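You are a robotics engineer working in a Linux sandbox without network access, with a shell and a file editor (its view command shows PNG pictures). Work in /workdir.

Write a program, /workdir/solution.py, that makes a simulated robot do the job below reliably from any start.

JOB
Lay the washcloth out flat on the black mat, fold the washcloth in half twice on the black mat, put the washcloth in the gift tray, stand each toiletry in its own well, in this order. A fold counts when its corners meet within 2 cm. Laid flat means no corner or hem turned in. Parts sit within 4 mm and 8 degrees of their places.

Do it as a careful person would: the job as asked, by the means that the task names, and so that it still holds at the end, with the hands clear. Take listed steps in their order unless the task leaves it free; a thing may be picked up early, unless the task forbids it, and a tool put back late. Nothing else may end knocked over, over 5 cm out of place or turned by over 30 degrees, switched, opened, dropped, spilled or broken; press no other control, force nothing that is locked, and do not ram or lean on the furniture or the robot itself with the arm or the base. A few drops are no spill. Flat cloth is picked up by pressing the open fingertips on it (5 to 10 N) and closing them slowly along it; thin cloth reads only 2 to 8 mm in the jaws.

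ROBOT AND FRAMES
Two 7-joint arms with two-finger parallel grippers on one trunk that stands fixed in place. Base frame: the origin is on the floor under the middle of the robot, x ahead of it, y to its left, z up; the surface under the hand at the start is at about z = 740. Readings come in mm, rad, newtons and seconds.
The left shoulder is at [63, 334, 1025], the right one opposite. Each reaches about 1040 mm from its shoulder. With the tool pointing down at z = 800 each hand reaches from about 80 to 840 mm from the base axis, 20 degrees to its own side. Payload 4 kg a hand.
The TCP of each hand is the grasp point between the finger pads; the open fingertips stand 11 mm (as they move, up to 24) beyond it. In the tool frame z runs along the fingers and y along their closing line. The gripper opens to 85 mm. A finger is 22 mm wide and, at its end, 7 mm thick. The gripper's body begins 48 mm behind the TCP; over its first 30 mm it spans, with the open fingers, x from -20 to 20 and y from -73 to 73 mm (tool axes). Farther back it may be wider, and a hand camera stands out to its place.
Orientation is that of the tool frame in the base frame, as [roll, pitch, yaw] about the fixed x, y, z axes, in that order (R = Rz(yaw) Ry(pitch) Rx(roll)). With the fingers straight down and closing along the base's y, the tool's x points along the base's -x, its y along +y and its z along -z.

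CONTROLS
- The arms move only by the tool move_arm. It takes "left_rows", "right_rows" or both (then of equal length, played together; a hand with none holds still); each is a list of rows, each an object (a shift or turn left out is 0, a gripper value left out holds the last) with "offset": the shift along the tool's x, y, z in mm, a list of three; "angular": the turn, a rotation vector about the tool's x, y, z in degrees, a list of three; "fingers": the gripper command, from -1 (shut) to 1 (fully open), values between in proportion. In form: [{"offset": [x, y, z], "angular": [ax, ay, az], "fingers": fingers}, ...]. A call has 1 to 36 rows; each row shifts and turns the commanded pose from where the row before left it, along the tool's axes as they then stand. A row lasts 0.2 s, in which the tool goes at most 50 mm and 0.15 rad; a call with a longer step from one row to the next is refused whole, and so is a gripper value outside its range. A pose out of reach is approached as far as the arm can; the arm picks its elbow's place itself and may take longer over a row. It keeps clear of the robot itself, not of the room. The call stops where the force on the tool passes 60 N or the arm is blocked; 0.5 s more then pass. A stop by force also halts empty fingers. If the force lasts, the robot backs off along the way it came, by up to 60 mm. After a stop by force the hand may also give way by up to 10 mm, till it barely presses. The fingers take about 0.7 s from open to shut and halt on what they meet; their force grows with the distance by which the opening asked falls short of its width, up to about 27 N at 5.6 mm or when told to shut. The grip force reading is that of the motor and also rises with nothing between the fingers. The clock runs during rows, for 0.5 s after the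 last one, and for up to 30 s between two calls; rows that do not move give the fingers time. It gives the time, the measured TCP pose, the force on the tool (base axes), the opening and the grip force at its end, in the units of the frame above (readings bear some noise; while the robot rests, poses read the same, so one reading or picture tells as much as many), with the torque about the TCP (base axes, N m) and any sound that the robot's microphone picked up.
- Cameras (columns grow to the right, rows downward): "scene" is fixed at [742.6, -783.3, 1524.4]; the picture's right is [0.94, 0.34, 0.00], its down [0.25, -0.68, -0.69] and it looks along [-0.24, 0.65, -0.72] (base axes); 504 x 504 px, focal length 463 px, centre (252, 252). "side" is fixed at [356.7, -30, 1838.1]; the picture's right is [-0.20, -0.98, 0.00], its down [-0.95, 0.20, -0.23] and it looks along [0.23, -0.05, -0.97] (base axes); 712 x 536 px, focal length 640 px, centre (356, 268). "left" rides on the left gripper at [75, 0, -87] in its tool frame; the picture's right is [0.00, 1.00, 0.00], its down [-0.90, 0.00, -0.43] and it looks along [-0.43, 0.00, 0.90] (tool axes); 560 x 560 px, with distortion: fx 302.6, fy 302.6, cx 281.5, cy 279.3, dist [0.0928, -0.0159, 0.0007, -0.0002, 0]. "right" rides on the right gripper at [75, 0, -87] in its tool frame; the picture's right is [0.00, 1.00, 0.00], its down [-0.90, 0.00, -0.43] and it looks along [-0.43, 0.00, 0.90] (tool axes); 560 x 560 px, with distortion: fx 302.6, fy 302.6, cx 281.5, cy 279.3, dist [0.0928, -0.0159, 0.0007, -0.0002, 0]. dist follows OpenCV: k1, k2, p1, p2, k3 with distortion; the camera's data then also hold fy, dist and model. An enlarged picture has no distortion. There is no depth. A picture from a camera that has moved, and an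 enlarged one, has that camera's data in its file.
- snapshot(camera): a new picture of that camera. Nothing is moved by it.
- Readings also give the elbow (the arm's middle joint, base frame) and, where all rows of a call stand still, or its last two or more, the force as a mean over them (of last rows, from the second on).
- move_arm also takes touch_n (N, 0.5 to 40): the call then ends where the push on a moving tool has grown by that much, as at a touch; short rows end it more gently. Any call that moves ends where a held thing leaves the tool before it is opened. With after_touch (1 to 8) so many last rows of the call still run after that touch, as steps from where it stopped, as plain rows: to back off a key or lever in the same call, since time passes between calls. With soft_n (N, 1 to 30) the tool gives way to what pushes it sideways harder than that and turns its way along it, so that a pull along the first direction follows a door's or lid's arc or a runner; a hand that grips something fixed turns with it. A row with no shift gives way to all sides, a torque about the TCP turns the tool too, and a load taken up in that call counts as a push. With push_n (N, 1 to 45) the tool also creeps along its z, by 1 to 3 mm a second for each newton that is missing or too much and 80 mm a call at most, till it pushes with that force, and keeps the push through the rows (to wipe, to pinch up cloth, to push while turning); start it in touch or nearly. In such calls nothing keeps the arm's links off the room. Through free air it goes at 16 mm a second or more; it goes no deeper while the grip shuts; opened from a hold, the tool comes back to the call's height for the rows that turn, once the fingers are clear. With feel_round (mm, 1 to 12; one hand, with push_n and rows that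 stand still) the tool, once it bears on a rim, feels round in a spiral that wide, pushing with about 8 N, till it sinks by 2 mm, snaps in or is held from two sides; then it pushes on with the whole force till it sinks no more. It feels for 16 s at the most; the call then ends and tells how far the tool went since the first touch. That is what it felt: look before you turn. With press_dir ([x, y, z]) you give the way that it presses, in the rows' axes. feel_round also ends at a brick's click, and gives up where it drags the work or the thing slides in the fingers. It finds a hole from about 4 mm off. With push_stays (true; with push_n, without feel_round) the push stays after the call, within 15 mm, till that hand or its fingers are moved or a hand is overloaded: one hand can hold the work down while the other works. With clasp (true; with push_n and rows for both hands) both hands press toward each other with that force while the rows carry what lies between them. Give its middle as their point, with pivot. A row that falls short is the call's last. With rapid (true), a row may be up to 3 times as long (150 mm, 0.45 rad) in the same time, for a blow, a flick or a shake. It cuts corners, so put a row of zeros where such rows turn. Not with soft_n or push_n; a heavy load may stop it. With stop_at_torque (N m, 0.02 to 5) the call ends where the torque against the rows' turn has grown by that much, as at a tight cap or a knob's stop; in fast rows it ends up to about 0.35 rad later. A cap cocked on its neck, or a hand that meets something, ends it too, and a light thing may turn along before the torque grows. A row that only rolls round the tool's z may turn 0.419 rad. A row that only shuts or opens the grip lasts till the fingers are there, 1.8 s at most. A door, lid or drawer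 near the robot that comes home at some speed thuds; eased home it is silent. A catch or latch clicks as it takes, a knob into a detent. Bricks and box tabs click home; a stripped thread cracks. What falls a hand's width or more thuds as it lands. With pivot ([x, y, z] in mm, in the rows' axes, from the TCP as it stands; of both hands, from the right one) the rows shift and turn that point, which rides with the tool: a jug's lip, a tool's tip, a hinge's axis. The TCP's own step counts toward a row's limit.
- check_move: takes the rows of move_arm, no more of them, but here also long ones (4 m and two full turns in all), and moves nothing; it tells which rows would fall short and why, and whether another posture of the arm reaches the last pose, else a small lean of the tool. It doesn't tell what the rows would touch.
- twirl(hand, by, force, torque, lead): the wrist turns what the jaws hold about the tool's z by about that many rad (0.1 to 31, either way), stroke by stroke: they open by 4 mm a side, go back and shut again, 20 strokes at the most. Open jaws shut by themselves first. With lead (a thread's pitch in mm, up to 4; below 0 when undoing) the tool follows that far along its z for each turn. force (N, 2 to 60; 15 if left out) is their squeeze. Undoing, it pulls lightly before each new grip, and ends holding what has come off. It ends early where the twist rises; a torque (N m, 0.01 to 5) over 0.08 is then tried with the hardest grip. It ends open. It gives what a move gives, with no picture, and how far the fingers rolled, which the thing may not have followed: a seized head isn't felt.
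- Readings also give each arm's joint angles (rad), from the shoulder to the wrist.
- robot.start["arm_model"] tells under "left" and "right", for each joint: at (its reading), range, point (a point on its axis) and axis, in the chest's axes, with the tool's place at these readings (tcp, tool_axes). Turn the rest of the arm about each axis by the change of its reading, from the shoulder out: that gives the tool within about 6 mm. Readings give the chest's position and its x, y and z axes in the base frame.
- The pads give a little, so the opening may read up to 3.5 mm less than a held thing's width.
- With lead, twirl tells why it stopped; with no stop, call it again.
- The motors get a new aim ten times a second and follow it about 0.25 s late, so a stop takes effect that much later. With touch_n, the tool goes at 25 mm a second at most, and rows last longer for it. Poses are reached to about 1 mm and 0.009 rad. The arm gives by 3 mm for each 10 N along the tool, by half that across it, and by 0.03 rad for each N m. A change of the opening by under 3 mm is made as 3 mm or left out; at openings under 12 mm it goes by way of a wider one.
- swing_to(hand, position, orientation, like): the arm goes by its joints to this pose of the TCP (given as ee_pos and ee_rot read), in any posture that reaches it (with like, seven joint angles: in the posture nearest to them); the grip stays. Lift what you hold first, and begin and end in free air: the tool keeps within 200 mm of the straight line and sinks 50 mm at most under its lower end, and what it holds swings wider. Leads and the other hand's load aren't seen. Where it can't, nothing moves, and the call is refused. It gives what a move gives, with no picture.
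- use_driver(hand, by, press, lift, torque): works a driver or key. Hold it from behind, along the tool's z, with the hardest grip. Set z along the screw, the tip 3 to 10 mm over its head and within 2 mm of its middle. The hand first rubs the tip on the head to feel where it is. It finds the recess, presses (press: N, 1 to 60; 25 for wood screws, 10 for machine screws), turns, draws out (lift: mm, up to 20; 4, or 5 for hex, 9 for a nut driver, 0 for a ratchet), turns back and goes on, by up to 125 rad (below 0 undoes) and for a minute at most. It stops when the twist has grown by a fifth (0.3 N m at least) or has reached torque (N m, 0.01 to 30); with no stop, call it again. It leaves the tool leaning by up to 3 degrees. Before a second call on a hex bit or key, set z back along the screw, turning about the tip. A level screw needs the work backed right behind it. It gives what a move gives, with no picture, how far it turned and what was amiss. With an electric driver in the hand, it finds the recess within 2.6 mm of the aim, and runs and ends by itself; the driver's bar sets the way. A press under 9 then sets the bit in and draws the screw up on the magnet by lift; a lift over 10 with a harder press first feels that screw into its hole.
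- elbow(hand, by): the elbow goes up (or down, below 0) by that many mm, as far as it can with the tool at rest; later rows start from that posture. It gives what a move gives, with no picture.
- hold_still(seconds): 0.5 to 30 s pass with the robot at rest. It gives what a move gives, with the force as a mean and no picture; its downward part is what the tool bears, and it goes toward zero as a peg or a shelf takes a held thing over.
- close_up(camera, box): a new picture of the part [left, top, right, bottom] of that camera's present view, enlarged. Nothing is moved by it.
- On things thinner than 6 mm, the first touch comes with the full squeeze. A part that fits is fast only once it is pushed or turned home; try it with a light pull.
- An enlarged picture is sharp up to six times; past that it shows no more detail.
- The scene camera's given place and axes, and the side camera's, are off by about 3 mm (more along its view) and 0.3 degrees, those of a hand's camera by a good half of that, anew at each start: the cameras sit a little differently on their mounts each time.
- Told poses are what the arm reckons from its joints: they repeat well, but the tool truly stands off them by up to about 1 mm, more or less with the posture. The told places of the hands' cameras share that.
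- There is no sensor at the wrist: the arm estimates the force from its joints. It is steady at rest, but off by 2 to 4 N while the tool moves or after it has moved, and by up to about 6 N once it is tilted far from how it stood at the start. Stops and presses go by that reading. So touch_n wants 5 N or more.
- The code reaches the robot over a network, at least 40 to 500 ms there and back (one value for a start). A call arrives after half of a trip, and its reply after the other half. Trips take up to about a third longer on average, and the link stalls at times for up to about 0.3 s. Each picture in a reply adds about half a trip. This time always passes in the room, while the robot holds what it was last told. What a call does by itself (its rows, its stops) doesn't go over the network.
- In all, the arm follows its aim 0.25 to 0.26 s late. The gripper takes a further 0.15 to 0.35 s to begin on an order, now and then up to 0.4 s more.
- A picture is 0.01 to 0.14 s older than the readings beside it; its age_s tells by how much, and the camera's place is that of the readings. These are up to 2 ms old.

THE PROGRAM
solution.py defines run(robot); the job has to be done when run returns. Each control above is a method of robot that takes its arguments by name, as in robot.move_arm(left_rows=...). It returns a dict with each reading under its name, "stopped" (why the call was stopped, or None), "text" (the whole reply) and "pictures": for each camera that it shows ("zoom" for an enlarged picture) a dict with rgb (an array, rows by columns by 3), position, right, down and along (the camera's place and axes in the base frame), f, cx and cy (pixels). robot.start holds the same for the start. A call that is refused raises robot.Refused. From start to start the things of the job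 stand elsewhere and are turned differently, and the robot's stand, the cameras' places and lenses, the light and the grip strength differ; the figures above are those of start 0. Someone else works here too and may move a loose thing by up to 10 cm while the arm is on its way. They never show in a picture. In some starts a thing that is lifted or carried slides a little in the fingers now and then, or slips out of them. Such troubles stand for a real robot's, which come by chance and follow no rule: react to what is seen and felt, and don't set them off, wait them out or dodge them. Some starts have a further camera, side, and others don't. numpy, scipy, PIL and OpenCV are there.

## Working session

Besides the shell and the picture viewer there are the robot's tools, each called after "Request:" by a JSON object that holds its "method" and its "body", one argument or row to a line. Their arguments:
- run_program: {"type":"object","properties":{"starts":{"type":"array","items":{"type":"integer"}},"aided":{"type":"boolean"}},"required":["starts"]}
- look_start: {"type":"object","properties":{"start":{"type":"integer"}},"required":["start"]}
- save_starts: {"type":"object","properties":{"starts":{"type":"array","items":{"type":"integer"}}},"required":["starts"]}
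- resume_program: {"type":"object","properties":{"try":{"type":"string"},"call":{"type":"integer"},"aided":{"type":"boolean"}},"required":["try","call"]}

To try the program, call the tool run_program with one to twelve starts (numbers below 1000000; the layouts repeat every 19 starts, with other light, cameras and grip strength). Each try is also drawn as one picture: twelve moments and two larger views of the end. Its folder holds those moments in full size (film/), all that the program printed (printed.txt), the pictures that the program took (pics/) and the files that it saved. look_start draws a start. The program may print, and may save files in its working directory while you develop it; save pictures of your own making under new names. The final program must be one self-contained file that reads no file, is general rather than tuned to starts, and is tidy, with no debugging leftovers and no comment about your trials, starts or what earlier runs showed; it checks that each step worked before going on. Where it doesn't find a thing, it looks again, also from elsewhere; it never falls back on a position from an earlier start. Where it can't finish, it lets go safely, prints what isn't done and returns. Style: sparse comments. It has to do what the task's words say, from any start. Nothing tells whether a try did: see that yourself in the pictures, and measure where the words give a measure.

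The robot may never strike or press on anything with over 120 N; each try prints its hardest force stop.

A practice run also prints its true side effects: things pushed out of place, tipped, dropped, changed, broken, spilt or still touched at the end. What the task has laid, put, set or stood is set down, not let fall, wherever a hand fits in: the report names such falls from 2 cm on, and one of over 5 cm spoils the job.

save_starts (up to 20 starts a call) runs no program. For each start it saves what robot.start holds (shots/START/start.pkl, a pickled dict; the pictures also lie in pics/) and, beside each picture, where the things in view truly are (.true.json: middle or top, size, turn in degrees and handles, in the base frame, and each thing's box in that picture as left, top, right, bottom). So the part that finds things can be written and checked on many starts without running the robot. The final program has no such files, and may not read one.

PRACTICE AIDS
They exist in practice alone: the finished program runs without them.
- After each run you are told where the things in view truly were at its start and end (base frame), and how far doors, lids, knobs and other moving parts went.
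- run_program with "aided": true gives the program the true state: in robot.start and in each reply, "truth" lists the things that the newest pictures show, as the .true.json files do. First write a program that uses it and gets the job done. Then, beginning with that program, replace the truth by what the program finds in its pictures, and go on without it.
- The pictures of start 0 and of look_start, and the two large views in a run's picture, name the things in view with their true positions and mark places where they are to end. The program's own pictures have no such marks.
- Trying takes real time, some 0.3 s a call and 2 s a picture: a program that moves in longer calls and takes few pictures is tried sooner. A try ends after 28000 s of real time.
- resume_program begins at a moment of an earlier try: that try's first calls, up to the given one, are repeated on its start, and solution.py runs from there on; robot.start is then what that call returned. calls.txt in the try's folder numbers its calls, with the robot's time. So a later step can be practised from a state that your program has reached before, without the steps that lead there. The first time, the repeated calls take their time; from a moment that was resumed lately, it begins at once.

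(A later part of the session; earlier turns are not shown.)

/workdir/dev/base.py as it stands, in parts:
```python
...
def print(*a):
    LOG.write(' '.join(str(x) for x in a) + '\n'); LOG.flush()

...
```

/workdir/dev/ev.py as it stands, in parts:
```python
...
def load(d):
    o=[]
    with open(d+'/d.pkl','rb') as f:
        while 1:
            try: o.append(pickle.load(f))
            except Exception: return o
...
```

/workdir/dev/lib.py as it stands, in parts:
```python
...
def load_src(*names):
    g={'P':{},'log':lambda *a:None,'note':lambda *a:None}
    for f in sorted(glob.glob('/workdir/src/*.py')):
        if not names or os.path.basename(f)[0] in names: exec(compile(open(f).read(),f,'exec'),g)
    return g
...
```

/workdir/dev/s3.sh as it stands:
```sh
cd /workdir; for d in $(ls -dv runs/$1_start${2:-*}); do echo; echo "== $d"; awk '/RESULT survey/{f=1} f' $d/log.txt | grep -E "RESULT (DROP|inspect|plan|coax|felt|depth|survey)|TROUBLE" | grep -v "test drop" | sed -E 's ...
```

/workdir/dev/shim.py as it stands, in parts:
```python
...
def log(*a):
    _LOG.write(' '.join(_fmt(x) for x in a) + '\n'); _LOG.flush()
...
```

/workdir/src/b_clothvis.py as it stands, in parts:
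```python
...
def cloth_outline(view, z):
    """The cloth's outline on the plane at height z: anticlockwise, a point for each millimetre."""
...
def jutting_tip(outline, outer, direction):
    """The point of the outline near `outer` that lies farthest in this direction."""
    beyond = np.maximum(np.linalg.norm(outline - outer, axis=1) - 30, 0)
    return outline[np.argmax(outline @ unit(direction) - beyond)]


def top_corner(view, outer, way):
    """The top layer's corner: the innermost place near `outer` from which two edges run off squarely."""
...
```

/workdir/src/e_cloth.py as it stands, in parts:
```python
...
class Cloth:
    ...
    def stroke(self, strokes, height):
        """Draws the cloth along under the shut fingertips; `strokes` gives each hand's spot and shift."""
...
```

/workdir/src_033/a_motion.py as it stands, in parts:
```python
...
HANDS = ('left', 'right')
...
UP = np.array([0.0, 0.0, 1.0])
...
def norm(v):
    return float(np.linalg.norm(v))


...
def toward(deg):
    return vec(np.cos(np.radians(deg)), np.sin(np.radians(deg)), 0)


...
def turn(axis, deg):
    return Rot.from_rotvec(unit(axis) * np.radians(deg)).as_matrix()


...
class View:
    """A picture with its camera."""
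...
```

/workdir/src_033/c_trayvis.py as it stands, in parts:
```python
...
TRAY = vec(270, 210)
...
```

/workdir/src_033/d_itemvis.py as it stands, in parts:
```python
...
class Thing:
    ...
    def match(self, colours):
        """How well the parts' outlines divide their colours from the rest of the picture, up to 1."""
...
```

```bash
cd /workdir; cat > dev/s5.sh <<'EOF'
cd /workdir; for d in $(ls -dv runs/$1_start${2:-*}); do echo "$(basename $d) $(grep -E 'RESULT (f1raw|f1up|f2|pinched|stroke|smooth|round)|TROUBLE.*(cloth|fold)' $d/log.txt | sed -E 's/RESULT //; s/round.*/r/; s/smooth.*spans/SM/; s/ at .*//; s/ diag \[[^]]*\]//; s/ #[0-9]+//; s/ top [0-9]+ *//; s/ max [0-9]+//; s/f2 left seen/L/; s/f2 right seen/TRAY/; s/ jut /j/; s/ lag /l/; s/stroke.*/S/; s/f1up (-?[0-9]+) (-?[0-9]+)/u(\1,\2)/; s/TROUBLE the/!/; s/\],\[/ /g; s/[][]//g' | tr '\n' '|' | sed 's/r|/r/g')"; echo; done
EOF
sh dev/s5.sh 034
```

```text
034_start58 rrSM 277 274 275 275 z 1 5 4 0|f1raw -19,8,5 -31,14,-3|u(19,1) -19,8,5 -31,14,-3|u(9,-3) -10,11,8 -31,14,-3|u(5,-4) -5,12,9 -31,14,-3|u(2,-1) -3,9,9 -31,14,-3|u(29,0) -3,9,9 -31,14,-3|u(26,2) -3,9,9 -27,12,-3|u(17,6) -4,9,9 -18,9,4|u(7,6) -6,8,9 -7,7,11|L 22j4l-6 -7,6,5 0,21,12 10,5,18|S|L 23j-1l-1 -7,6,5 0,21,12 2,-2,18|rrrrrrSM 274 271 276 274 z 7 5 5 7|f1raw -4,2,14 -5,18,2|u(2,3) -4,2,14 -5,18,2|u(-4,0) 0,8,11 -5,18,2|u(2,0) -4,5,12 -5,18,2|u(5,-3) -4,5,12 -5,18,2|u(3,0) -4,5,12 -5,13,4|L 19j3l-3 -3,3,7 6,19,12 10,6,19|S|L 17j0l-1 -5,0,7 3,15,13 6,2,20|pinched -5,0,7 4,15,13 5,0,20|TRAY 19j2l1 -8,-1,5 -5,17,13 -5,3,19|rrrrrrrrrrrrrSM 276 274 275 275 z 4 3 5 0|f1raw -2,7,14 -17,15,8|u(2,0) -2,7,14 -17,15,8|u(15,-1) -2,7,14 -17,15,8|u(9,2) -2,7,15 -10,9,9|u(9,2) -2,7,14 -10,9,9|u(1,5) -2,7,14 -3,6,9|

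034_start64 rrrSM 275 272 272 273 z 2 5 9 0|f1raw -20,-1,13 -14,7,11|u(20,3) -20,-1,13 -14,7,11|u(2,-3) -6,7,13 -14,7,11|u(-2,0) -4,5,12 -14,7,11|u(14,4) -4,5,12 -14,7,11|u(7,5) -4,5,11 -5,4,10|u(6,6) -4,5,11 -4,4,8|u(3,2) -4,5,11 -4,8,6|L 17j5l-1 -7,4,4 -4,14,7 0,3,17|S|L 15j-2l-4 -6,4,5 -5,11,9 -1,-3,18|pinched -6,4,4 -5,11,9 -1,-2,18|TRAY 16j-1l-2 -9,5,4 -8,11,8 -1,-2,17|

034_start65 rrrrrSM 277 274 276 275 z 0 0 0 0|f1raw -24,4,6 -26,9,4|u(24,0) -24,4,6 -26,9,4|u(9,-4) -9,9,11 -26,9,4|u(7,-4) -7,10,11 -26,9,4|u(7,-3) -7,10,11 -26,9,4|u(24,1) -7,10,11 -26,9,4|u(21,2) -7,10,12 -23,8,6|u(17,3) -7,9,13 -18,8,9|u(14,4) -8,9,13 -14,7,12|L 23j1l-11 -8,6,4 -8,14,9 5,-1,20|S|L 23j0l-5 -11,5,4 -17,11,7 -2,-5,21|S|L 21j-1l-1 -15,5,2 -21,10,5 -10,-6,21|S|L 20j-2l2 -16,5,2 -25,8,3 -15,-7,21|rrrrSM 276 270 276 275 z 0 0 5 1|f1raw 6,6,14 -10,18,8|u(0,0) 6,6,14 -10,18,8|u(9,-3) 6,6,14 -10,18,8|u(2,-1) 6,6,14 -5,13,9|L 21j9l0 4,5,5 0,17,10 3,6,16|S|L 14j0l-1 5,2,5 0,12,11 3,-1,17|pinched 5,3,5 0,12,11 3,0,16|TRAY 22j9l2 1,7,5 -2,21,10 -2,9,16|rrrrr! fingers missed the cloth|r! cloth slipped out of the fingers|rrrrrrrSM 278 272 277 279 z 0 1 0 0|f1raw 0,7,12 -11,19,16|u(-3,0) 0,7,12 -11,19,16|u(9,-5) 0,7,12 -11,19,16|

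034_start66 rrSM 277 273 273 275 z 0 0 3 0|f1raw -9,3,18 -14,15,10|u(7,3) -9,3,18 -14,15,10|u(3,0) -4,7,18 -14,15,10|u(12,1) -4,7,18 -14,15,10|u(-2,4) -4,6,18 -1,5,10|u(1,2) -4,6,18 -2,10,9|L 18j2l1 -6,5,4 0,19,10 3,5,17|pinched -6,5,4 0,19,10 3,5,17|TRAY 16j2l1 -7,-7,5 -4,12,8 -5,-3,15|

034_start67 rrSM 277 275 274 276 z 0 0 6 0|f1raw -14,6,17 -27,17,-4|u(15,0) -14,6,17 -27,17,-4|u(5,-6) -2,11,20 -27,17,-4|u(3,-3) -3,9,12 -27,17,-4|u(2,-3) -2,8,12 -27,17,-4|u(26,-3) -2,8,12 -27,17,-4|u(3,5) -7,3,13 -5,4,10|u(1,1) -7,3,13 -3,7,9|L 25j-7l-1 -8,0,6 0,14,12 3,-8,19|S|L 22j-4l2 -8,0,6 0,14,12 -1,-6,21|rrrrr! cloth is out of reach|rrrrSM 275 273 273 276 z 5 8 0 7|f1raw 10,4,2 14,13,20|u(-11,3) 10,4,2 14,13,20|u(-7,3) 6,3,3 14,13,20|u(-5,2) 5,3,3 14,13,20|u(-5,2) 5,3,3 14,13,20|u(-10,-2) 5,3,3 14,13,20|u(0,2) 5,3,3 2,9,15|L 16j-4l3 5,3,4 9,9,9 1,-8,22|pinched 5,4,4 9,9,9 3,-13,22|TRAY 18j-2l0 3,5,4 6,12,11 4,-7,24|

034_start68 rrSM 278 275 274 274 z 0 0 5 0|f1raw -22,6,6 -16,11,7|u(23,2) -22,6,6 -16,11,7|u(15,-1) -14,9,8 -16,11,7|u(13,-2) -13,10,8 -16,11,7|u(11,-3) -12,10,8 -16,11,7|u(14,3) -12,10,8 -16,11,7|u(1,7) -13,7,12 -2,4,8|u(1,0) -13,7,12 0,7,9|L 23j1l-3 -15,5,5 -1,18,12 4,2,18|S|L 19j0l0 -17,4,3 -8,14,11 -3,-3,17|rrrrrrSM 278 275 274 275 z 0 4 4 0|f1raw 2,3,12 4,15,14|u(-5,1) 2,3,12 4,15,14|u(-4,1) 1,3,11 4,15,14|u(-2,1) -1,3,13 4,15,14|u(-9,-2) -1,3,13 4,15,14|u(3,0) -1,3,13 -6,13,8|L 15j-5l4 -2,2,6 2,8,12 2,-8,17|S|L 16j-2l1 1,6,6 6,11,11 5,-5,17|pinched 2,5,6 7,8,11 6,-8,16|TRAY 14j-5l2 1,4,6 6,7,11 5,-7,17|

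034_start69 rrSM 277 272 275 276 z 0 1 3 0|f1raw -25,5,4 -22,13,12|u(24,3) -25,5,4 -24,11,-4|u(13,-2) -14,9,11 -24,11,-4|u(3,-5) -3,11,13 -24,11,-4|u(2,-2) -2,8,12 -24,11,-4|u(22,1) -2,8,12 -24,11,-4|u(14,5) -4,7,12 -16,8,6|u(4,6) -5,6,13 -6,5,9|u(-2,3) -5,6,12 -3,8,6|L 20j2l-5 -8,5,5 -3,18,13 6,2,18|S|L 19j-2l-1 -8,5,4 -4,15,12 1,-2,18|rrrrrSM 273 269 276 275 z 0 2 4 0|f1raw 1,10,8 -18,14,9|u(-4,-3) 1,10,8 -18,14,9|u(0,0) -3,7,9 -18,14,9|u(17,-1) -3,7,9 -18,14,9|u(8,3) -3,7,8 -8,9,11|u(0,3) -4,7,7 1,5,9|L 23j-11l-2 -4,3,6 5,15,12 3,-7,20|S|L 19j0l-1 -4,5,6 4,19,12 4,3,21|rrrrrSM 277 273 276 275 z 0 4 6 0|f1raw -2,1,16 -4,7,5|u(2,2) -2,1,16 -4,7,5|u(2,2) -2,1,16 -4,7,5|L 17j-3l0 -6,2,8 1,8,12 4,-7,17|pinched -6,2,8 1,8,12 6,-7,17|TRAY 16j-4l-1 -7,4,7 -1,9,13 3,-5,18|

034_start70 rrSM 278 277 274 274 z 0 0 6 0|f1raw -14,7,15 -23,15,-2|u(14,0) -14,7,15 -23,15,-2|u(2,-6) 0,13,17 -23,15,-2|u(0,-3) -3,9,13 -23,15,-2|u(21,-1) -3,9,13 -23,15,-2|u(6,4) -3,8,14 -8,8,12|u(2,5) -3,8,15 -2,6,11|u(-2,2) -3,8,15 -2,7,7|L 21j3l-5 -6,7,5 1,18,12 8,1,18|S|L 22j-2l0 -5,7,5 0,17,12 2,-5,18|rrrrrSM 275 273 275 275 z 12  5  9  8|f1raw 11,3,3 12,10,8|u(-10,2) 11,3,3 12,10,8|u(-6,2) 6,3,4 12,10,8|u(-1,5) 1,2,6 12,10,8|u(-5,4) 2,3,6 12,10,8|u(-15,-2) 2,3,6 12,10,8|u(-1,-2) 2,3,6 1,9,10|L 14j-3l3 2,3,6 8,5,13 0,-9,20|pinched 2,3,6 6,4,13 -1,-11,19|TRAY 9j-1l2 0,4,6 2,8,13 -2,-2,20|

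034_start71 rrSM 278 275 275 275 z 1 0 6 0|f1raw -19,7,9 -21,13,5|u(18,1) -19,7,9 -21,13,5|u(13,0) -14,9,10 -21,13,5|u(13,0) -14,9,10 -21,13,5|u(11,-1) -12,9,11 -21,13,5|u(18,0) -12,9,11 -21,13,5|u(10,2) -12,8,13 -13,9,12|u(10,3) -12,8,13 -13,9,12|u(9,3) -12,8,13 -11,8,12|L 27j3l-8 -13,6,3 -2,17,10 10,3,19|S|L 22j0l-3 -19,3,1 -12,11,8 -2,-4,18|S|L 21j-1l-2 -24,2,0 -17,10,6 -10,-6,17|S|L 18j-1l0 -24,3,-2 -21,9,3 -14,-6,15|pinched -24,2,-2 -21,8,4 -13,-8,16|TRAY 17j-7l7 -27,3,0 -28,10,6 -20,-5,14|

034_start72 rrSM 274 272 277 272 z 1 5 4 0|f1raw -8,8,15 -24,18,14|u(8,0) -8,8,15 -28,18,0|u(3,-1) 1,11,18 -28,18,0|u(27,-2) 1,11,18 -28,18,0|u(8,6) -2,6,17 -8,6,12|u(2,7) -3,7,16 -2,5,12|u(0,3) -3,7,16 -1,8,12|L 17j6l-3 -5,6,5 -1,15,12 4,5,19|S|L 16j-4l-3 -6,3,5 -2,12,11 2,-2,18|pinched -6,4,5 -2,12,12 0,-3,18|TRAY 17j3l0 -11,4,3 -10,17,9 -9,4,16|

034_start73 rrSM 278 273 274 274 z 0 0 6 0|f1raw -9,5,18 -14,12,9|u(10,0) -9,5,18 -14,12,9|u(1,-3) 2,10,19 -14,12,9|u(0,-1) -1,8,12 -14,12,9|u(14,0) -1,8,12 -14,12,9|u(3,5) -1,8,13 -5,7,11|u(3,0) -1,8,13 -3,9,10|L 20j1l0 -3,7,5 2,17,12 5,0,18|rrrrrrSM 278 274 276 276 z 0 6 8 0|f1raw 1,6,10 -7,11,11|u(-3,1) 1,6,10 -7,11,11|u(5,0) 1,6,10 -7,11,11|u(2,1) 1,6,10 -5,10,9|L 14j4l-2 0,6,5 1,7,11 7,-1,18|S|L 14j-4l-1 0,5,5 1,6,11 5,-7,19|pinched 0,5,5 1,6,11 6,-7,19|TRAY 12j2l-1 1,6,5 0,6,11 6,-3,18|

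034_start74 rrSM 278 273 275 275 z 0 0 4 0|f1raw -20,7,9 -22,16,5|u(20,2) -20,7,9 -22,16,5|u(4,-5) -3,13,14 -22,16,5|u(3,-2) -2,10,12 -22,16,5|u(2,-1) -1,9,13 -22,16,4|u(21,0) -1,9,13 -22,16,4|u(11,5) -3,8,13 -11,9,11|u(4,5) -4,9,13 -4,7,12|u(2,3) -4,9,13 -3,8,12|L 17j3l-5 -5,7,5 0,18,10 5,5,18|S|L 17j0l-2 -7,4,4 -4,13,9 1,-1,17|pinched -7,5,4 -5,11,9 -3,-9,17|TRAY 13j-9l4 -16,1,1 -17,3,10 -15,-10,15|
```

```bash
cd /workdir && sh dev/s3.sh 034 '*' 1700
```

```text
== runs/034_start58

== runs/034_start64
sv2|in-tone|in-crea|DROPPED soap ([240,-217,752],90)|sv2|DROPPED serum ([92,-25,793],70)|sv2|I seru [519,-116,792] t69 t70|plan 99 61|I seru [407,-264,778] t0 t0|in-seru|in-balm|I soap [667,-307,752] t90 t90|plan 132 44|I soap [666,-308,752] t90 t90|plan 141 75|coaxed|I soap [659,-337,752] t90 t90|plan 146 70|I soap [615,-315,765] t0 t0|in-soap|

== runs/034_start65

== runs/034_start66
sv2|in-tone|DROPPED cream ([124,-43,796],0)|sv2|I crea [500,-234,796] t0 t0|plan 2564 71|I crea [497,-416,760] t0 t0|in-crea|DROPPED soap ([57,-133,752],90)|sv2|DROPPED serum ([68,-148,802],0)|sv2|DROPPED balm ([-98,-219,749],90)|sv2|I soap [433,-323,752] t89 t90|plan 49 26|I soap [426,-416,752] t90 t90|plan 70 44|I soap [427,-417,752] t90 t90|plan 71 44|I soap [427,-417,752] t90 t90|plan 71 44|I soap [428,-417,752] t90 t90|plan 71 44|I soap [430,-417,752] t90 t90|plan 71 44|!soap could not be stood up|sv2|I seru [439,-312,752] t89 t90|plan 10 22|coaxed|I seru [446,-324,752] t89 t90|plan 14 33|I seru [558,-420,752] t89 t90|plan 31 44|I seru [559,-420,752] t89 t87|plan 34 44|I seru [560,-422,752] t89 t87|plan 34 44|I seru [560,-423,752] t89 t87|plan 34 44|!serum could not be stood up|sv2|I balm [274,-432,749] t89 t90|plan 2 27|I balm [275,-435,749] t89 t90|TROUBLE there is no room to stand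 the balm up|sv2|I soap [431,-418,752] t90 t90|plan 62 44|I soap [431,-418,752] t90 t90|plan 62 44|I soap [432,-419,752] t90 t90|plan 62 44|I soap [431,-420,752] t90 t90|plan 58 44|I soap [431,-421,752] t90 t90|plan 58 44|I soap [430,-421,752] t90 t90|plan 58 44|

== runs/034_start67
sv2|DROPPED toner ([197,-45,756],90)|sv2|DROPPED cream ([90,-12,791],45)|sv2|I crea [513,-162,779] t5 err [-2,-9,-11] t45|plan 78 63|!cream is not held squarely|sv2|I crea [520,-161,786] t4 err [0,-9,-4] t37|plan 2953 66|!cream is not held squarely|sv2|DROPPED soap ([3,-171,752],90)|sv2|I seru [425,-384,752] t89 t90|plan 51 65|I seru [543,-365,778] t0 t0|DROPPED serum ([121,-221,754],87)|sv2|I balm [259,-328,749] t89 t90|TROUBLE there is no room to stand the balm up|sv2|I tone [622,-187,756] t89 t90|plan 7 15|I tone [333,-367,756] t89 t90|plan 37 44|I tone [336,-364,756] t89 t90|plan 36 44|I tone [333,-365,756] t89 t90|plan 36 44|I tone [332,-366,756] t89 t90|plan 36 44|I tone [332,-366,756] t89 t90|plan 36 44|

== runs/034_start68
sv2|DROPPED toner ([148,-222,785],0)|sv2|in-crea|DROPPED soap ([303,-229,764],90)|sv2|in-seru|in-balm|I tone [675,-360,785] t0 t0|in-tone|I soap [831,-367,765] t90 t90|plan 111 40|I soap [717,-363,765] t90 t90|plan 189 63|I soap [577,-313,765] t0 t0|in-soap|

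== runs/034_start69
sv2|in-tone|in-crea|DROPPED soap ([72,-178,752],90)|sv2|!serum gone|sv2|DROPPED balm ([90,-74,785],90)|sv2|I balm [569,-164,783] t89 t90|plan 19 65|I balm [387,-266,771] t0 t0|!balm gone|sv3|I soap [549,-268,752] t90 t90|plan 111 73|I soap [597,-313,765] t0 t0|in-soap|DROPPED serum ([56,-131,769],60)|sv3|I seru [534,-222,767] t59 t60|plan 423 75|

== runs/034_start70
sv2|in-tone|DROPPED cream ([95,-15,791],37)|sv2|I crea [623,-247,786] t5 err [1,7,-4] t37|plan 1339 63|I crea [645,-467,760] t0 t0|in-crea|DROPPED soap ([66,-137,752],90)|sv2|in-seru|DROPPED balm ([266,-112,749],90)|sv2|I soap [599,-367,752] t90 t90|plan 139 78|I soap [583,-405,765] t0 t0|in-soap|I balm [797,-336,749] t89 t90|plan 112 34|I balm [513,-408,749] t89 t90|plan 174 74|I balm [515,-458,771] t0 t0|in-balm|

== runs/034_start71
sv2|DROPPED toner ([123,-12,821],0)|sv2|I tone [750,-303,819] t0 t0|plan 673 70|I tone [745,-515,785] t0 t0|in-tone|DROPPED cream ([-8,-162,760],0)|sv2|in-soap|in-seru|DROPPED balm ([82,-119,771],145)|sv2|I crea [616,-452,760] t0 t0|in-crea|I balm [708,-409,770] t146 t145|plan 158 29|I balm [676,-464,749] t89 t90|plan 171 76|I balm [676,-464,771] t0 t0|in-balm|

== runs/034_start72
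sv2|in-tone|DROPPED cream ([92,-45,796],0)|sv2|I crea [567,-85,794] t0 t0|plan 3172 72|I crea [595,-215,760] t0 t0|!cream slipped out of the fingers|sv2|DROPPED soap ([92,-10,788],90)|sv2|I soap [567,-49,786] t90 t90|plan 56 28|I soap [455,-214,752] t89 t90|plan 81 61|I soap [525,-265,765] t0 t0|in-soap|DROPPED serum ([269,-101,753],90)|sv2|DROPPED balm ([42,-223,749],90)|sv2|I seru [744,-141,752] t89 t90|plan 34 36|I seru [662,-265,752] t89 t90|plan 55 78|I seru [662,-266,778] t0 t0|in-seru|I balm [518,-262,749] t89 t90|plan 111 57|I balm [526,-265,771] t0 t0|in-balm|I crea [591,-192,760] t0 t0|!cream slipped out of the fingers|sv2|I crea [581,-197,760] t0 t0|in-crea|

== runs/034_start73
sv2|DROPPED toner ([70,10,792],90)|sv2|I tone [595,-182,790] t89 t90|plan 102 27|I tone [574,-365,756] t89 t90|plan 190 79|I tone [574,-366,785] t0 t0|in-tone|in-crea|!soap slipped out of the fingers|sv2|DROPPED serum ([91,-131,767],64)|sv2|in-balm|I soap [592,-385,752] t90 t90|plan 86 58|I soap [506,-365,765] t0 t0|DROPPED soap ([92,-23,787],74)|sv2|I soap [618,-215,785] t73 t74|plan 278 63|I soap [506,-367,765] t0 t0|in-soap|I seru [618,-329,752] t89 t90|plan 145 31|!serum slipped out of the fingers|sv2|I seru [583,-337,752] t89 t90|plan 133 78|I seru [577,-365,778] t0 t0|in-seru|

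== runs/034_start74
sv2|DROPPED toner ([130,-5,792],90)|sv2|I tone [557,-144,790] t90 t90|plan 137 64|I tone [477,-315,785] t0 t0|in-tone|DROPPED cream ([219,-185,761],90)|sv2|DROPPED soap ([90,-25,788],109)|sv2|I soap [517,-164,785] t106 err [0,0,-3] t109|plan 14 29|I soap [476,-314,752] t90 t90|plan 52 44|I soap [476,-314,752] t90 t90|plan 52 44|I soap [477,-315,752] t90 t90|plan 52 44|I soap [477,-315,752] t90 t90|plan 52 44|I soap [478,-316,752] t90 t90|plan 52 44|!soap could not be stood up|sv2|DROPPED serum ([68,-25,788],90)|sv2|I seru [496,-166,787] t89 t90|TROUBLE there is no room to stand the serum up|sv2|!cream gone|sv2|I seru [496,-166,787] t89 t90|TROUBLE there is no room to stand the serum up|sv2|DROPPED balm ([92,-120,770],142)|sv3|I seru [496,-165,788] t90 t90|plan 3 49|I seru [338,-365,778] t0 t0|in-seru|I balm [528,-288,749] t89 t90|TROUBLE there is no room to stand the balm up|sv2|I crea [646,-325,761] t89 t90|plan 28 42|I crea [649,-325,761] t89 t90|plan 79 76|I crea [617,-364,760] t0 t0|in-crea|I soap [477,-316,752] t90 t90|plan 68 36|I soap [476,-364,752] t90 t90|plan 72 44|I soap [476,-363,752] t90 t90|plan 55 44|
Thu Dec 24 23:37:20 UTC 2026
```

```bash
cd /workdir && cat > dev/t_bot.py <<'EOF'
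import glob,re,sys,numpy as np
rows=[]
for f in sorted(glob.glob('/workdir/runs/03[124]_start*/log.txt')+glob.glob('/workdir/runs/028_start*/log.txt')):
    C=None; out=[]
    for l in open(f):
        m=re.search(r'\| C (\S+) (\S+) (\S+) (\S+) o',l)
        if m: C=np.array([[int(v) for v in g.split(',')] for g in m.groups()])
        if l.startswith('RESULT smooth'):
            c=C-C.mean(0); k=int(np.argmax(c[:,1]-c[:,0])); b=C[k].copy(); out.append('|')
        if l.startswith('RESULT f2 left'):
            out.append('%d,%d'%tuple((C[k]-b)[:2])); rows.append((C[k]-b)[:2])
    print(f.split('/')[-2],' '.join(out))
r=np.array(rows); print(r.mean(0),r.std(0),np.percentile(np.linalg.norm(r,axis=1),[50,90,97]))
EOF
python3 dev/t_bot.py; cat dev/t_plan2.py
```

```text
028_start1 | -1,0 -1,0 -1,0 | -2,2 -2,2 -2,2 | -3,3 -2,3
028_start13 | -1,1 -1,1
028_start15 | 0,0
028_start16 | -1,0 | -3,2 -3,2
028_start2 | 0,0 0,0
028_start3 | -2,0 -2,0 -2,0 | -2,0 -1,0 | -2,1 -2,1 | -1,1 -1,1 | -2,0
028_start4 | -1,0 -1,0
028_start8 | 0,0 0,0 0,0
031_start15 | -1,1 -1,1 | 0,0 0,1
031_start37 | -1,0 -1,0 | -1,1 -1,1
031_start38 | 0,1 0,1 | 0,0 0,0
031_start42 | 0,0 0,0
031_start43 | 0,0 | -1,0
031_start44 | 0,1
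031_start45 | 0,0 -1,0
031_start47 | 0,1 0,1
031_start48 | 1,1 1,1
031_start8 | 0,0
032_start15 | 0,0 0,0
032_start30 | 0,1 0,1
032_start38 | 0,1 0,1
032_start39 | 0,0 0,0
032_start40 | 0,0
032_start49 | -1,1
032_start51 | 0,1 0,1 | -2,0 | -2,-1 -2,-1
032_start52 | 0,1 | -3,2 -3,2 -3,2 -3,2 | 0,1 1,1
034_start58 | -1,0 -1,0 | -1,0 -1,1 |
034_start64 | 2,2 2,2
034_start65 | 0,0 0,0 0,0 0,0 | 1,0 1,0 |
034_start66 | -1,1
034_start67 | 2,2 1,2 | -1,1
034_start68 | 0,0 0,0 | 0,0 0,0
034_start69 | 0,1 0,1 | 0,0 0,0 | -1,0
034_start70 | 0,1 0,1 | 0,1
034_start71 | 0,1 0,1 0,1 0,1
034_start72 | 0,0 0,0
034_start73 | 0,0 | -1,0 -1,0
034_start74 | -1,1 -1,1
[-0.5862069   0.62068966] [1.05101729 0.77298316] [1.         2.82842712 3.60555128]
import sys,time,os; os.chdir('/tmp'); sys.path.insert(0,'/workdir')
from solution import *
import solution as S
from multiprocessing import Pool
class R: pass
def one(a):
    tx,ty,n,x,y,yaw=a
    p=Packer(R()); p.tray=Tray(tx,ty,0); p.placed=set(PARTS)-{n}
    t=Thing(n,p.tray.spot(x,y,TABLE),turn(UP,yaw)@turn((0,1,0),90)).resting(TABLE); t=t.moved(at(p.tray.spot(x,y,0)-t.middle,0))
    h=[]; L=[]
    S.log=lambda *a: L.append(a)
    for j in range(1,5):
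      p.things={n:t}
      try: pose,w,t2=p.plan_righting(t)
      except Trouble: j='X%d'%j; break
      h.append((p.tray.local(t.middle)[:2].astype(int).tolist(), int(heading(t.R[:,2])), round(t.R[2,2],2), int(w), np.round(L[-1][1:],1).tolist())); t=t2
      if t.upright: break
    else: j='L'
    return j,a,h
rng=np.random.default_rng(0); A=[]
for tx,ty in ((376,-190),(426,-90),(476,-40),(526,-240),(576,-140),(626,-290)):
  for k in range(20):
    n=list(PARTS)[k%5]
    while 1:
        x,y=rng.uniform(-130,290),rng.uniform(-270,0)
        if not (abs(x)<185 and y>-155): break
    A.append((tx,ty,n,int(x),int(y),int(rng.uniform(0,360))))
import collections
o=Pool(os.cpu_count()).map(one,A)
print(collections.Counter(r[0] for r in o))
for r in o:
    if r[0] not in (1,2): print(*r)
```

```bash
cd /workdir && cat > dev/t_reg.py <<'EOF'
import glob,re,sys,numpy as np
np.set_printoptions(precision=2,suppress=True,linewidth=180)
R=[];S=[]
for f in sorted(glob.glob('/workdir/runs/03[124]_start*/log.txt')+glob.glob('/workdir/runs/028_start*/log.txt')):
    if '032_start51' in f: continue
    seq=[];st=None
    for l in open(f):
        if l.startswith('RESULT smooth'): seq=[]
        if l.startswith('RESULT stroke'): st=eval(l[14:])
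        m=re.match(r'RESULT f2 (\w+) seen (-?\d+) jut (-?\d+) lag (-?\d+) #\d+ (\[\[.*\]\])',l)
        if m:
            d=dict(seen=int(m[2]),jut=int(m[3]),lag=int(m[4]),C=np.array(eval(m[5]),float))
            if m[1]=='left':
                if seq: S.append((st,d['C']-seq[-1]['C']))
                seq.append(d)
            elif seq: R.append((f.split('/')[-2],seq[0],seq[-1],d)); seq=[]
def fit(y,**X):
    A=np.c_[np.ones(len(y)),np.array(list(X.values())).T]; w=np.linalg.lstsq(A,y,rcond=None)[0]
    print('  ',list(X),w,'sd %.1f (of %.1f)'%((y-A@w).std(),y.std()))
g=lambda k,f: np.array([f(r[k]) for r in R])
print(len(R))
for name,i in (('top y',2),('3rd y',1)):
    y=g(3,lambda d:d['C'][i,1]); print(name,y.mean())
    ty=g(2,lambda d:d['C'][2,1]); ry=g(1,lambda d:d['C'][2,1]); j=g(2,lambda d:d['jut']); rj=g(1,lambda d:d['jut']); y3=g(2,lambda d:d['C'][1,1]); r3=g(1,lambda d:d['C'][1,1])
    fit(y,ty=ty); fit(y,j=j); fit(y,y3=y3); fit(y,ty=ty,y3=y3); fit(y,ty=ty,j=j); fit(y,ty=ty,ry=ry); fit(y,ty=ty,y3=y3,rj=rj); fit(y,ty=ty,y3=y3,j=j,ry=ry,rj=rj)
print('transfer shift',np.mean([r[3]['C']-r[2]['C'] for r in R],0).tolist(),np.std([r[3]['C']-r[2]['C'] for r in R],0))
print('mat mean',np.mean([r[2]['C'] for r in R],0),'raw',np.mean([r[1]['C'] for r in R],0),np.std([r[1]['C'] for r in R],0))
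m=np.array([s[0] for s in S]); D=np.array([s[1] for s in S]); print(len(S))
for i in range(3):
    for k in range(2): print('layer',i+2,'xy'[k],end=''); fit(D[:,i,k],mx=m[:,0],my=m[:,1])
from scipy.spatial.distance import pdist
for r in sorted(R,key=lambda r:r[2]['C'][1:,1].sum()):
    C=np.vstack([np.zeros(3),r[3]['C']]); print(r[0],r[2]['C'][1:,1].sum()/2,r[2]['C'][:,:2].astype(int).tolist(),'->',r[3]['C'][:,:2].astype(int).tolist(),'xy %.0f 3d %.0f'%(pdist(C[:,:2]).max(),pdist(C).max()),'seen',r[3]['seen'])
EOF
python3 dev/t_reg.py | sed 's/, /,/g'
```

```text
42
top y -2.0952380952380953
   ['ty'] [0.76 1.12] sd 5.2 (of 6.8)
   ['j'] [-1.21  0.88] sd 6.7 (of 6.8)
   ['y3'] [-11.91   0.92] sd 5.7 (of 6.8)
   ['ty','y3'] [ 3.32  1.3  -0.2 ] sd 5.2 (of 6.8)
   ['ty','j'] [ 0.29  1.29 -0.9 ] sd 5.1 (of 6.8)
   ['ty','ry'] [-1.54  0.4   0.54] sd 4.9 (of 6.8)
   ['ty','y3','rj'] [-5.62  0.46  0.27  0.61] sd 4.8 (of 6.8)
   ['ty','y3','j','ry','rj'] [-5.09  1.14  0.21 -1.08 -0.54  1.01] sd 4.6 (of 6.8)
3rd y 11.380952380952381
   ['ty'] [13.91  0.99] sd 4.8 (of 6.2)
   ['j'] [12.28  0.9 ] sd 6.0 (of 6.2)
   ['y3'] [0.91 0.98] sd 4.8 (of 6.2)
   ['ty','y3'] [6.65 0.49 0.56] sd 4.7 (of 6.2)
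   ['ty','j'] [13.57  1.11 -0.65] sd 4.7 (of 6.2)
   ['ty','ry'] [12.97  0.7   0.22] sd 4.7 (of 6.2)
   ['ty','y3','rj'] [ 1.06 -0.04  0.85  0.38] sd 4.5 (of 6.2)
   ['ty','y3','j','ry','rj'] [ 1.35  0.26  0.82 -0.62 -0.19  0.51] sd 4.5 (of 6.2)
transfer shift [[-2.4761904761904763,-0.42857142857142855,-0.35714285714285715],[-4.5476190476190474,0.7380952380952381,-0.3333333333333333],[-5.619047619047619,0.4523809523809524,-0.5476190476190477]] [[1.68 3.86 0.97]
 [2.79 4.76 1.28]
 [3.98 5.2  1.12]]
mat mean [[-1.67  3.05  5.52]
 [ 2.52 10.64 11.38]
 [ 2.43 -2.55 17.88]] raw [[-1.57  3.98  5.55]
 [ 3.24 13.1  11.48]
 [ 3.33  0.86 17.67]] [[3.81 1.57 1.42]
 [4.06 4.86 2.13]
 [2.96 6.1  1.7 ]]
53
layer 2 x   ['mx','my'] [-0.06  0.3   0.06] sd 1.2 (of 1.8)
layer 2 y   ['mx','my'] [0.29 0.07 0.25] sd 1.3 (of 2.1)
layer 3 x   ['mx','my'] [-0.71  0.56  0.15] sd 1.6 (of 3.0)
layer 3 y   ['mx','my'] [0.1  0.11 0.57] sd 1.6 (of 4.0)
layer 4 x   ['mx','my'] [-1.24  0.78  0.19] sd 1.2 (of 3.7)
layer 4 y   ['mx','my'] [-0.18  0.1   0.75] sd 1.1 (of 4.9)
028_start2 -3.0 [[-4,2],[-3,3],[0,-9]] -> [[-7,-1],[-5,3],[-3,-8]] xy 11 3d 19 seen 11
032_start52 -2.0 [[-2,0],[4,6],[-1,-10]] -> [[-3,1],[-2,4],[-7,-11]] xy 16 3d 25 seen 13
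034_start70 -2.0 [[2,3],[8,5],[0,-9]] -> [[0,4],[2,8],[-2,-2]] xy 11 3d 20 seen 9
031_start8 -1.0 [[3,4],[1,4],[4,-6]] -> [[0,0],[-6,0],[-5,-9]] xy 10 3d 21 seen 10
034_start73 -0.5 [[0,5],[1,6],[5,-7]] -> [[1,6],[0,6],[6,-3]] xy 11 3d 19 seen 12
028_start15 0.0 [[2,4],[7,6],[0,-6]] -> [[-1,3],[1,1],[-2,-11]] xy 14 3d 22 seen 13
031_start38 0.5 [[3,4],[12,5],[4,-4]] -> [[1,3],[6,5],[0,-6]] xy 13 3d 18 seen 10
034_start67 0.5 [[5,3],[9,9],[1,-8]] -> [[3,5],[6,12],[4,-7]] xy 19 3d 25 seen 18
034_start69 0.5 [[-6,2],[1,8],[4,-7]] -> [[-7,4],[-1,9],[3,-5]] xy 15 3d 19 seen 16
028_start3 1.0 [[-3,4],[-1,9],[3,-7]] -> [[-6,4],[-2,10],[1,-10]] xy 20 3d 25 seen 19
032_start15 1.5 [[-1,2],[8,9],[3,-6]] -> [[-1,4],[6,15],[0,-1]] xy 17 3d 20 seen 16
034_start71 1.5 [[-24,3],[-21,9],[-14,-6]] -> [[-27,3],[-28,10],[-20,-5]] xy 30 3d 30 seen 17
028_start3 2.0 [[2,5],[-2,9],[3,-5]] -> [[-1,6],[-4,14],[-3,-2]] xy 16 3d 24 seen 15
028_start8 2.0 [[6,3],[11,9],[4,-5]] -> [[2,-2],[6,4],[-1,-9]] xy 15 3d 17 seen 12
031_start15 2.0 [[-2,2],[1,6],[1,-2]] -> [[-2,8],[-1,15],[-2,4]] xy 15 3d 19 seen 14
028_start1 2.5 [[-2,2],[6,8],[5,-3]] -> [[-3,4],[7,14],[2,0]] xy 16 3d 21 seen 17
031_start37 2.5 [[1,3],[7,8],[7,-3]] -> [[-1,8],[8,13],[9,1]] xy 15 3d 19 seen 18
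034_start68 3.0 [[1,6],[6,11],[5,-5]] -> [[1,4],[6,7],[5,-7]] xy 14 3d 19 seen 14
028_start1 4.0 [[0,3],[10,11],[7,-3]] -> [[-3,4],[5,10],[-6,-11]] xy 24 3d 24 seen 21
028_start13 4.0 [[4,6],[5,10],[6,-2]] -> [[0,6],[1,13],[-1,1]] xy 13 3d 17 seen 13
028_start16 4.0 [[4,2],[4,11],[2,-3]] -> [[0,-9],[-4,4],[-7,-9]] xy 14 3d 19 seen 13
032_start40 4.0 [[-2,6],[7,12],[1,-4]] -> [[-5,3],[1,8],[-5,-10]] xy 19 3d 20 seen 16
034_start64 4.0 [[-6,4],[-5,11],[-1,-3]] -> [[-9,5],[-8,11],[-1,-2]] xy 15 3d 17 seen 16
032_start38 4.5 [[-3,3],[-1,11],[0,-2]] -> [[-6,4],[-7,11],[-7,-4]] xy 15 3d 19 seen 13
031_start42 5.0 [[-1,5],[6,11],[6,-1]] -> [[-5,3],[1,11],[-2,-2]] xy 13 3d 17 seen 14
031_start47 5.0 [[-4,1],[2,11],[2,-1]] -> [[-4,0],[-3,10],[-7,-3]] xy 14 3d 19 seen 13
032_start30 5.0 [[-5,2],[1,10],[2,0]] -> [[-8,1],[-3,15],[-3,2]] xy 15 3d 19 seen 15
034_start72 5.0 [[-6,3],[-2,12],[2,-2]] -> [[-11,4],[-10,17],[-9,4]] xy 20 3d 22 seen 17
028_start4 5.5 [[-3,3],[5,12],[4,-1]] -> [[-5,6],[2,18],[-2,1]] xy 18 3d 21 seen 16
031_start44 5.5 [[-5,2],[5,12],[2,-1]] -> [[-8,0],[-4,16],[-8,2]] xy 16 3d 19 seen 15
034_start65 5.5 [[5,2],[0,12],[3,-1]] -> [[1,7],[-2,21],[-2,9]] xy 21 3d 23 seen 22
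031_start43 6.0 [[4,6],[2,12],[1,0]] -> [[0,6],[-5,17],[-7,6]] xy 18 3d 21 seen 17
031_start48 6.0 [[-6,3],[-4,12],[-1,0]] -> [[-8,2],[-8,7],[-10,-6]] xy 13 3d 21 seen 12
034_start74 6.0 [[-7,4],[-4,13],[1,-1]] -> [[-16,1],[-17,3],[-15,-10]] xy 18 3d 23 seen 13
032_start49 7.0 [[-3,1],[7,14],[5,0]] -> [[-5,-8],[0,6],[-4,-9]] xy 16 3d 20 seen 13
031_start45 8.5 [[-3,-2],[7,14],[4,3]] -> [[-4,-6],[2,9],[-5,-3]] xy 16 3d 18 seen 13
034_start58 8.5 [[-5,0],[3,15],[6,2]] -> [[-8,-1],[-5,17],[-5,3]] xy 18 3d 22 seen 19
031_start38 9.0 [[-4,2],[1,16],[1,2]] -> [[-7,2],[-5,20],[-3,7]] xy 21 3d 22 seen 19
031_start15 10.0 [[-1,4],[-2,17],[4,3]] -> [[-3,6],[-5,22],[-3,10]] xy 23 3d 26 seen 20
032_start39 10.5 [[-3,2],[0,17],[3,4]] -> [[-4,8],[-4,25],[-2,16]] xy 25 3d 27 seen 25
034_start66 12.0 [[-6,5],[0,19],[3,5]] -> [[-7,-7],[-4,12],[-5,-3]] xy 19 3d 19 seen 16
028_start1 14.5 [[5,4],[4,22],[5,7]] -> [[2,9],[-2,25],[0,14]] xy 25 3d 26 seen 23
```

```bash
cd /workdir && cat > dev/t_est0.py <<'EOF'
from lib import *
import pickle,re
g=load_src(); globals().update(g)
def recs(f):
    with open(f,'rb') as h:
        while 1:
            try: yield pickle.load(h)
            except Exception: return
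out=[]
for d in sorted(glob.glob('/workdir/runs/03[124]_start*')+glob.glob('/workdir/runs/028_start*')):
    if '032_start51' in d: continue
    L={r['n']:r for r in recs(d+'/d.pkl') if r['kind']=='layers'}
    C=None
    for l in open(d+'/log.txt'):
        m=re.search(r'\| C (\S+) (\S+) (\S+) (\S+) o',l)
        if m: C=np.array([[int(v) for v in q.split(',')] for q in m.groups()])
        if l.startswith('RESULT smooth'):
            c=C-C.mean(0); b=C[int(np.argmax(c[:,1]-c[:,0]))]+0.5
        m=re.match(r'RESULT f2 (\w+) seen (-?\d+) jut (-?\d+) lag (-?\d+) #(\d+) (\[\[.*\]\])',l)
        if m and int(m[5]) in L:
            r=L[int(m[5])]; v=View.__new__(View); v.__dict__=r['view']
            o=cloth_outline(v,r['outer'][2]-3); top=top_corner(v,r['outer'],r['way'])
            T=np.vstack([np.zeros(3),eval(m[6])]); Rz=turn(UP,r['way']-135); T=r['c']+(T-T[3])@Rz.T
            out.append(dict(run=d[14:],n=int(m[5]),hand=m[1],seen=int(m[2])+.5,jut=int(m[3]),lag=int(m[4]),T=T,o=o,outer=r['outer'],top=r['outer'] if top is None else top,way=r['way'],b=b))
pickle.dump(out,open('/tmp/est.pkl','wb')); print(len(out))
EOF
cat > dev/t_est.py <<'EOF'
from lib import *
import pickle
from scipy.spatial.distance import pdist
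g=load_src(); globals().update(g)
np.set_printoptions(precision=1,suppress=True,linewidth=180)
D=pickle.load(open('/tmp/est.pkl','rb'))
for hand in HANDS:
    R=[r for r in D if r['hand']==hand]; true=np.array([pdist(r['T'][:,:2]).max() for r in R])
    print(hand,len(R),'top err',np.mean([r['top']-r['T'][3] for r in R],0),np.std([r['top']-r['T'][3] for r in R],0))
    def bot(r):
        if hand=='left': return r['b']
        return r['top']-toward(r['way']-45)*r['jut']+toward(r['way']-135)*r['lag']
    print('bottom err',np.mean([bot(r)-r['T'][0] for r in R],0),np.std([bot(r)-r['T'][0] for r in R],0))
    def rep(n,e):
        e=np.array(e); d=e-true; print('%-14s bias %.1f sd %.1f min %.1f max %.1f'%(n,d.mean(),d.std(),d.min(),d.max()),np.sort(d)[:4],'| lowest est with true>=19.5',np.sort(e[true>=19.5])[:4],'share of good below 19/18/17',[round((e[true<19]<k).mean(),2) for k in (19,18,17)])
    rep('old',[r['seen'] for r in R])
    rep('outer',[pdist(np.array([r['top'],r['outer'],bot(r)])[:,:2]).max() for r in R])
    for a in (15,22,28,33):
        rep('tips%d'%a,[pdist(np.array([r['top'],bot(r)]+[jutting_tip(r['o'],r['outer'],toward(r['way']+k)) for k in (-a,0,a)])[:,:2]).max() for r in R])
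EOF
cd dev; python3 t_est0.py && python3 t_est.py | sed 's/np.float64//g'
```

```text
161
left 111 top err [-0.5 -0.1  1.7] [2.3 1.4 1.7]
bottom err [ 1.  -0.1  3.2] [1.1 0.8 3.6]
old            bias 1.1 sd 2.4 min -5.7 max 9.0 [-5.7 -5.7 -5.3 -4.9] | lowest est with true>=19.5 [17.5 18.5 19.5 19.5] share of good below 19/18/17 [(0.81), (0.72), (0.53)]
outer          bias 1.2 sd 1.8 min -4.5 max 5.5 [-4.5 -2.7 -2.6 -2.3] | lowest est with true>=19.5 [18.7 19.7 20.7 20.8] share of good below 19/18/17 [(0.84), (0.78), (0.7)]
tips15         bias 0.2 sd 1.5 min -6.1 max 4.6 [-6.1 -5.7 -4.2 -1.8] | lowest est with true>=19.5 [19.4 20.2 20.3 20.4] share of good below 19/18/17 [(0.92), (0.82), (0.75)]
tips22         bias 0.5 sd 1.4 min -5.7 max 4.6 [-5.7 -1.8 -1.6 -1.4] | lowest est with true>=19.5 [19.4 20.2 20.3 20.4] share of good below 19/18/17 [(0.91), (0.8), (0.72)]
tips28         bias 0.5 sd 1.4 min -5.7 max 4.6 [-5.7 -1.8 -1.4 -1.2] | lowest est with true>=19.5 [19.4 20.2 20.3 20.4] share of good below 19/18/17 [(0.91), (0.8), (0.71)]
tips33         bias 0.6 sd 1.4 min -5.7 max 4.9 [-5.7 -1.7 -1.4 -1.2] | lowest est with true>=19.5 [20.3 20.5 20.7 21.1] share of good below 19/18/17 [(0.89), (0.78), (0.67)]
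right 50 top err [-0.4  0.3  2.5] [1.2 0.7 2.3]
bottom err [-1.1  0.1 19.7] [3.7 2.6 0.7]
old            bias -1.2 sd 2.6 min -12.2 max 3.2 [-12.2  -8.8  -5.7  -4.7] | lowest est with true>=19.5 [15.5 17.5 17.5 19.5] share of good below 19/18/17 [(0.97), (0.94), (0.89)]
outer          bias -1.5 sd 2.5 min -11.9 max 2.2 [-11.9  -9.9  -6.5  -4.5] | lowest est with true>=19.5 [14.5 16.8 17.8 18.7] share of good below 19/18/17 [(1.0), (0.97), (0.92)]
tips15         bias -1.8 sd 2.6 min -12.8 max 1.1 [-12.8 -10.4  -7.   -6.3] | lowest est with true>=19.5 [14.  16.3 16.9 18.2] share of good below 19/18/17 [(1.0), (1.0), (0.86)]
tips22         bias -1.7 sd 2.6 min -12.8 max 1.1 [-12.8 -10.4  -7.   -5.9] | lowest est with true>=19.5 [14.  16.3 16.9 18.2] share of good below 19/18/17 [(1.0), (1.0), (0.86)]
tips28         bias -1.5 sd 2.7 min -12.8 max 1.2 [-12.8 -10.4  -7.   -5.9] | lowest est with true>=19.5 [14.  16.3 16.9 18.2] share of good below 19/18/17 [(1.0), (0.97), (0.86)]
tips33         bias -1.2 sd 2.8 min -12.8 max 2.7 [-12.8 -10.1  -7.   -5.9] | lowest est with true>=19.5 [14.2 16.3 16.9 18.2] share of good below 19/18/17 [(0.97), (0.92), (0.83)]
```

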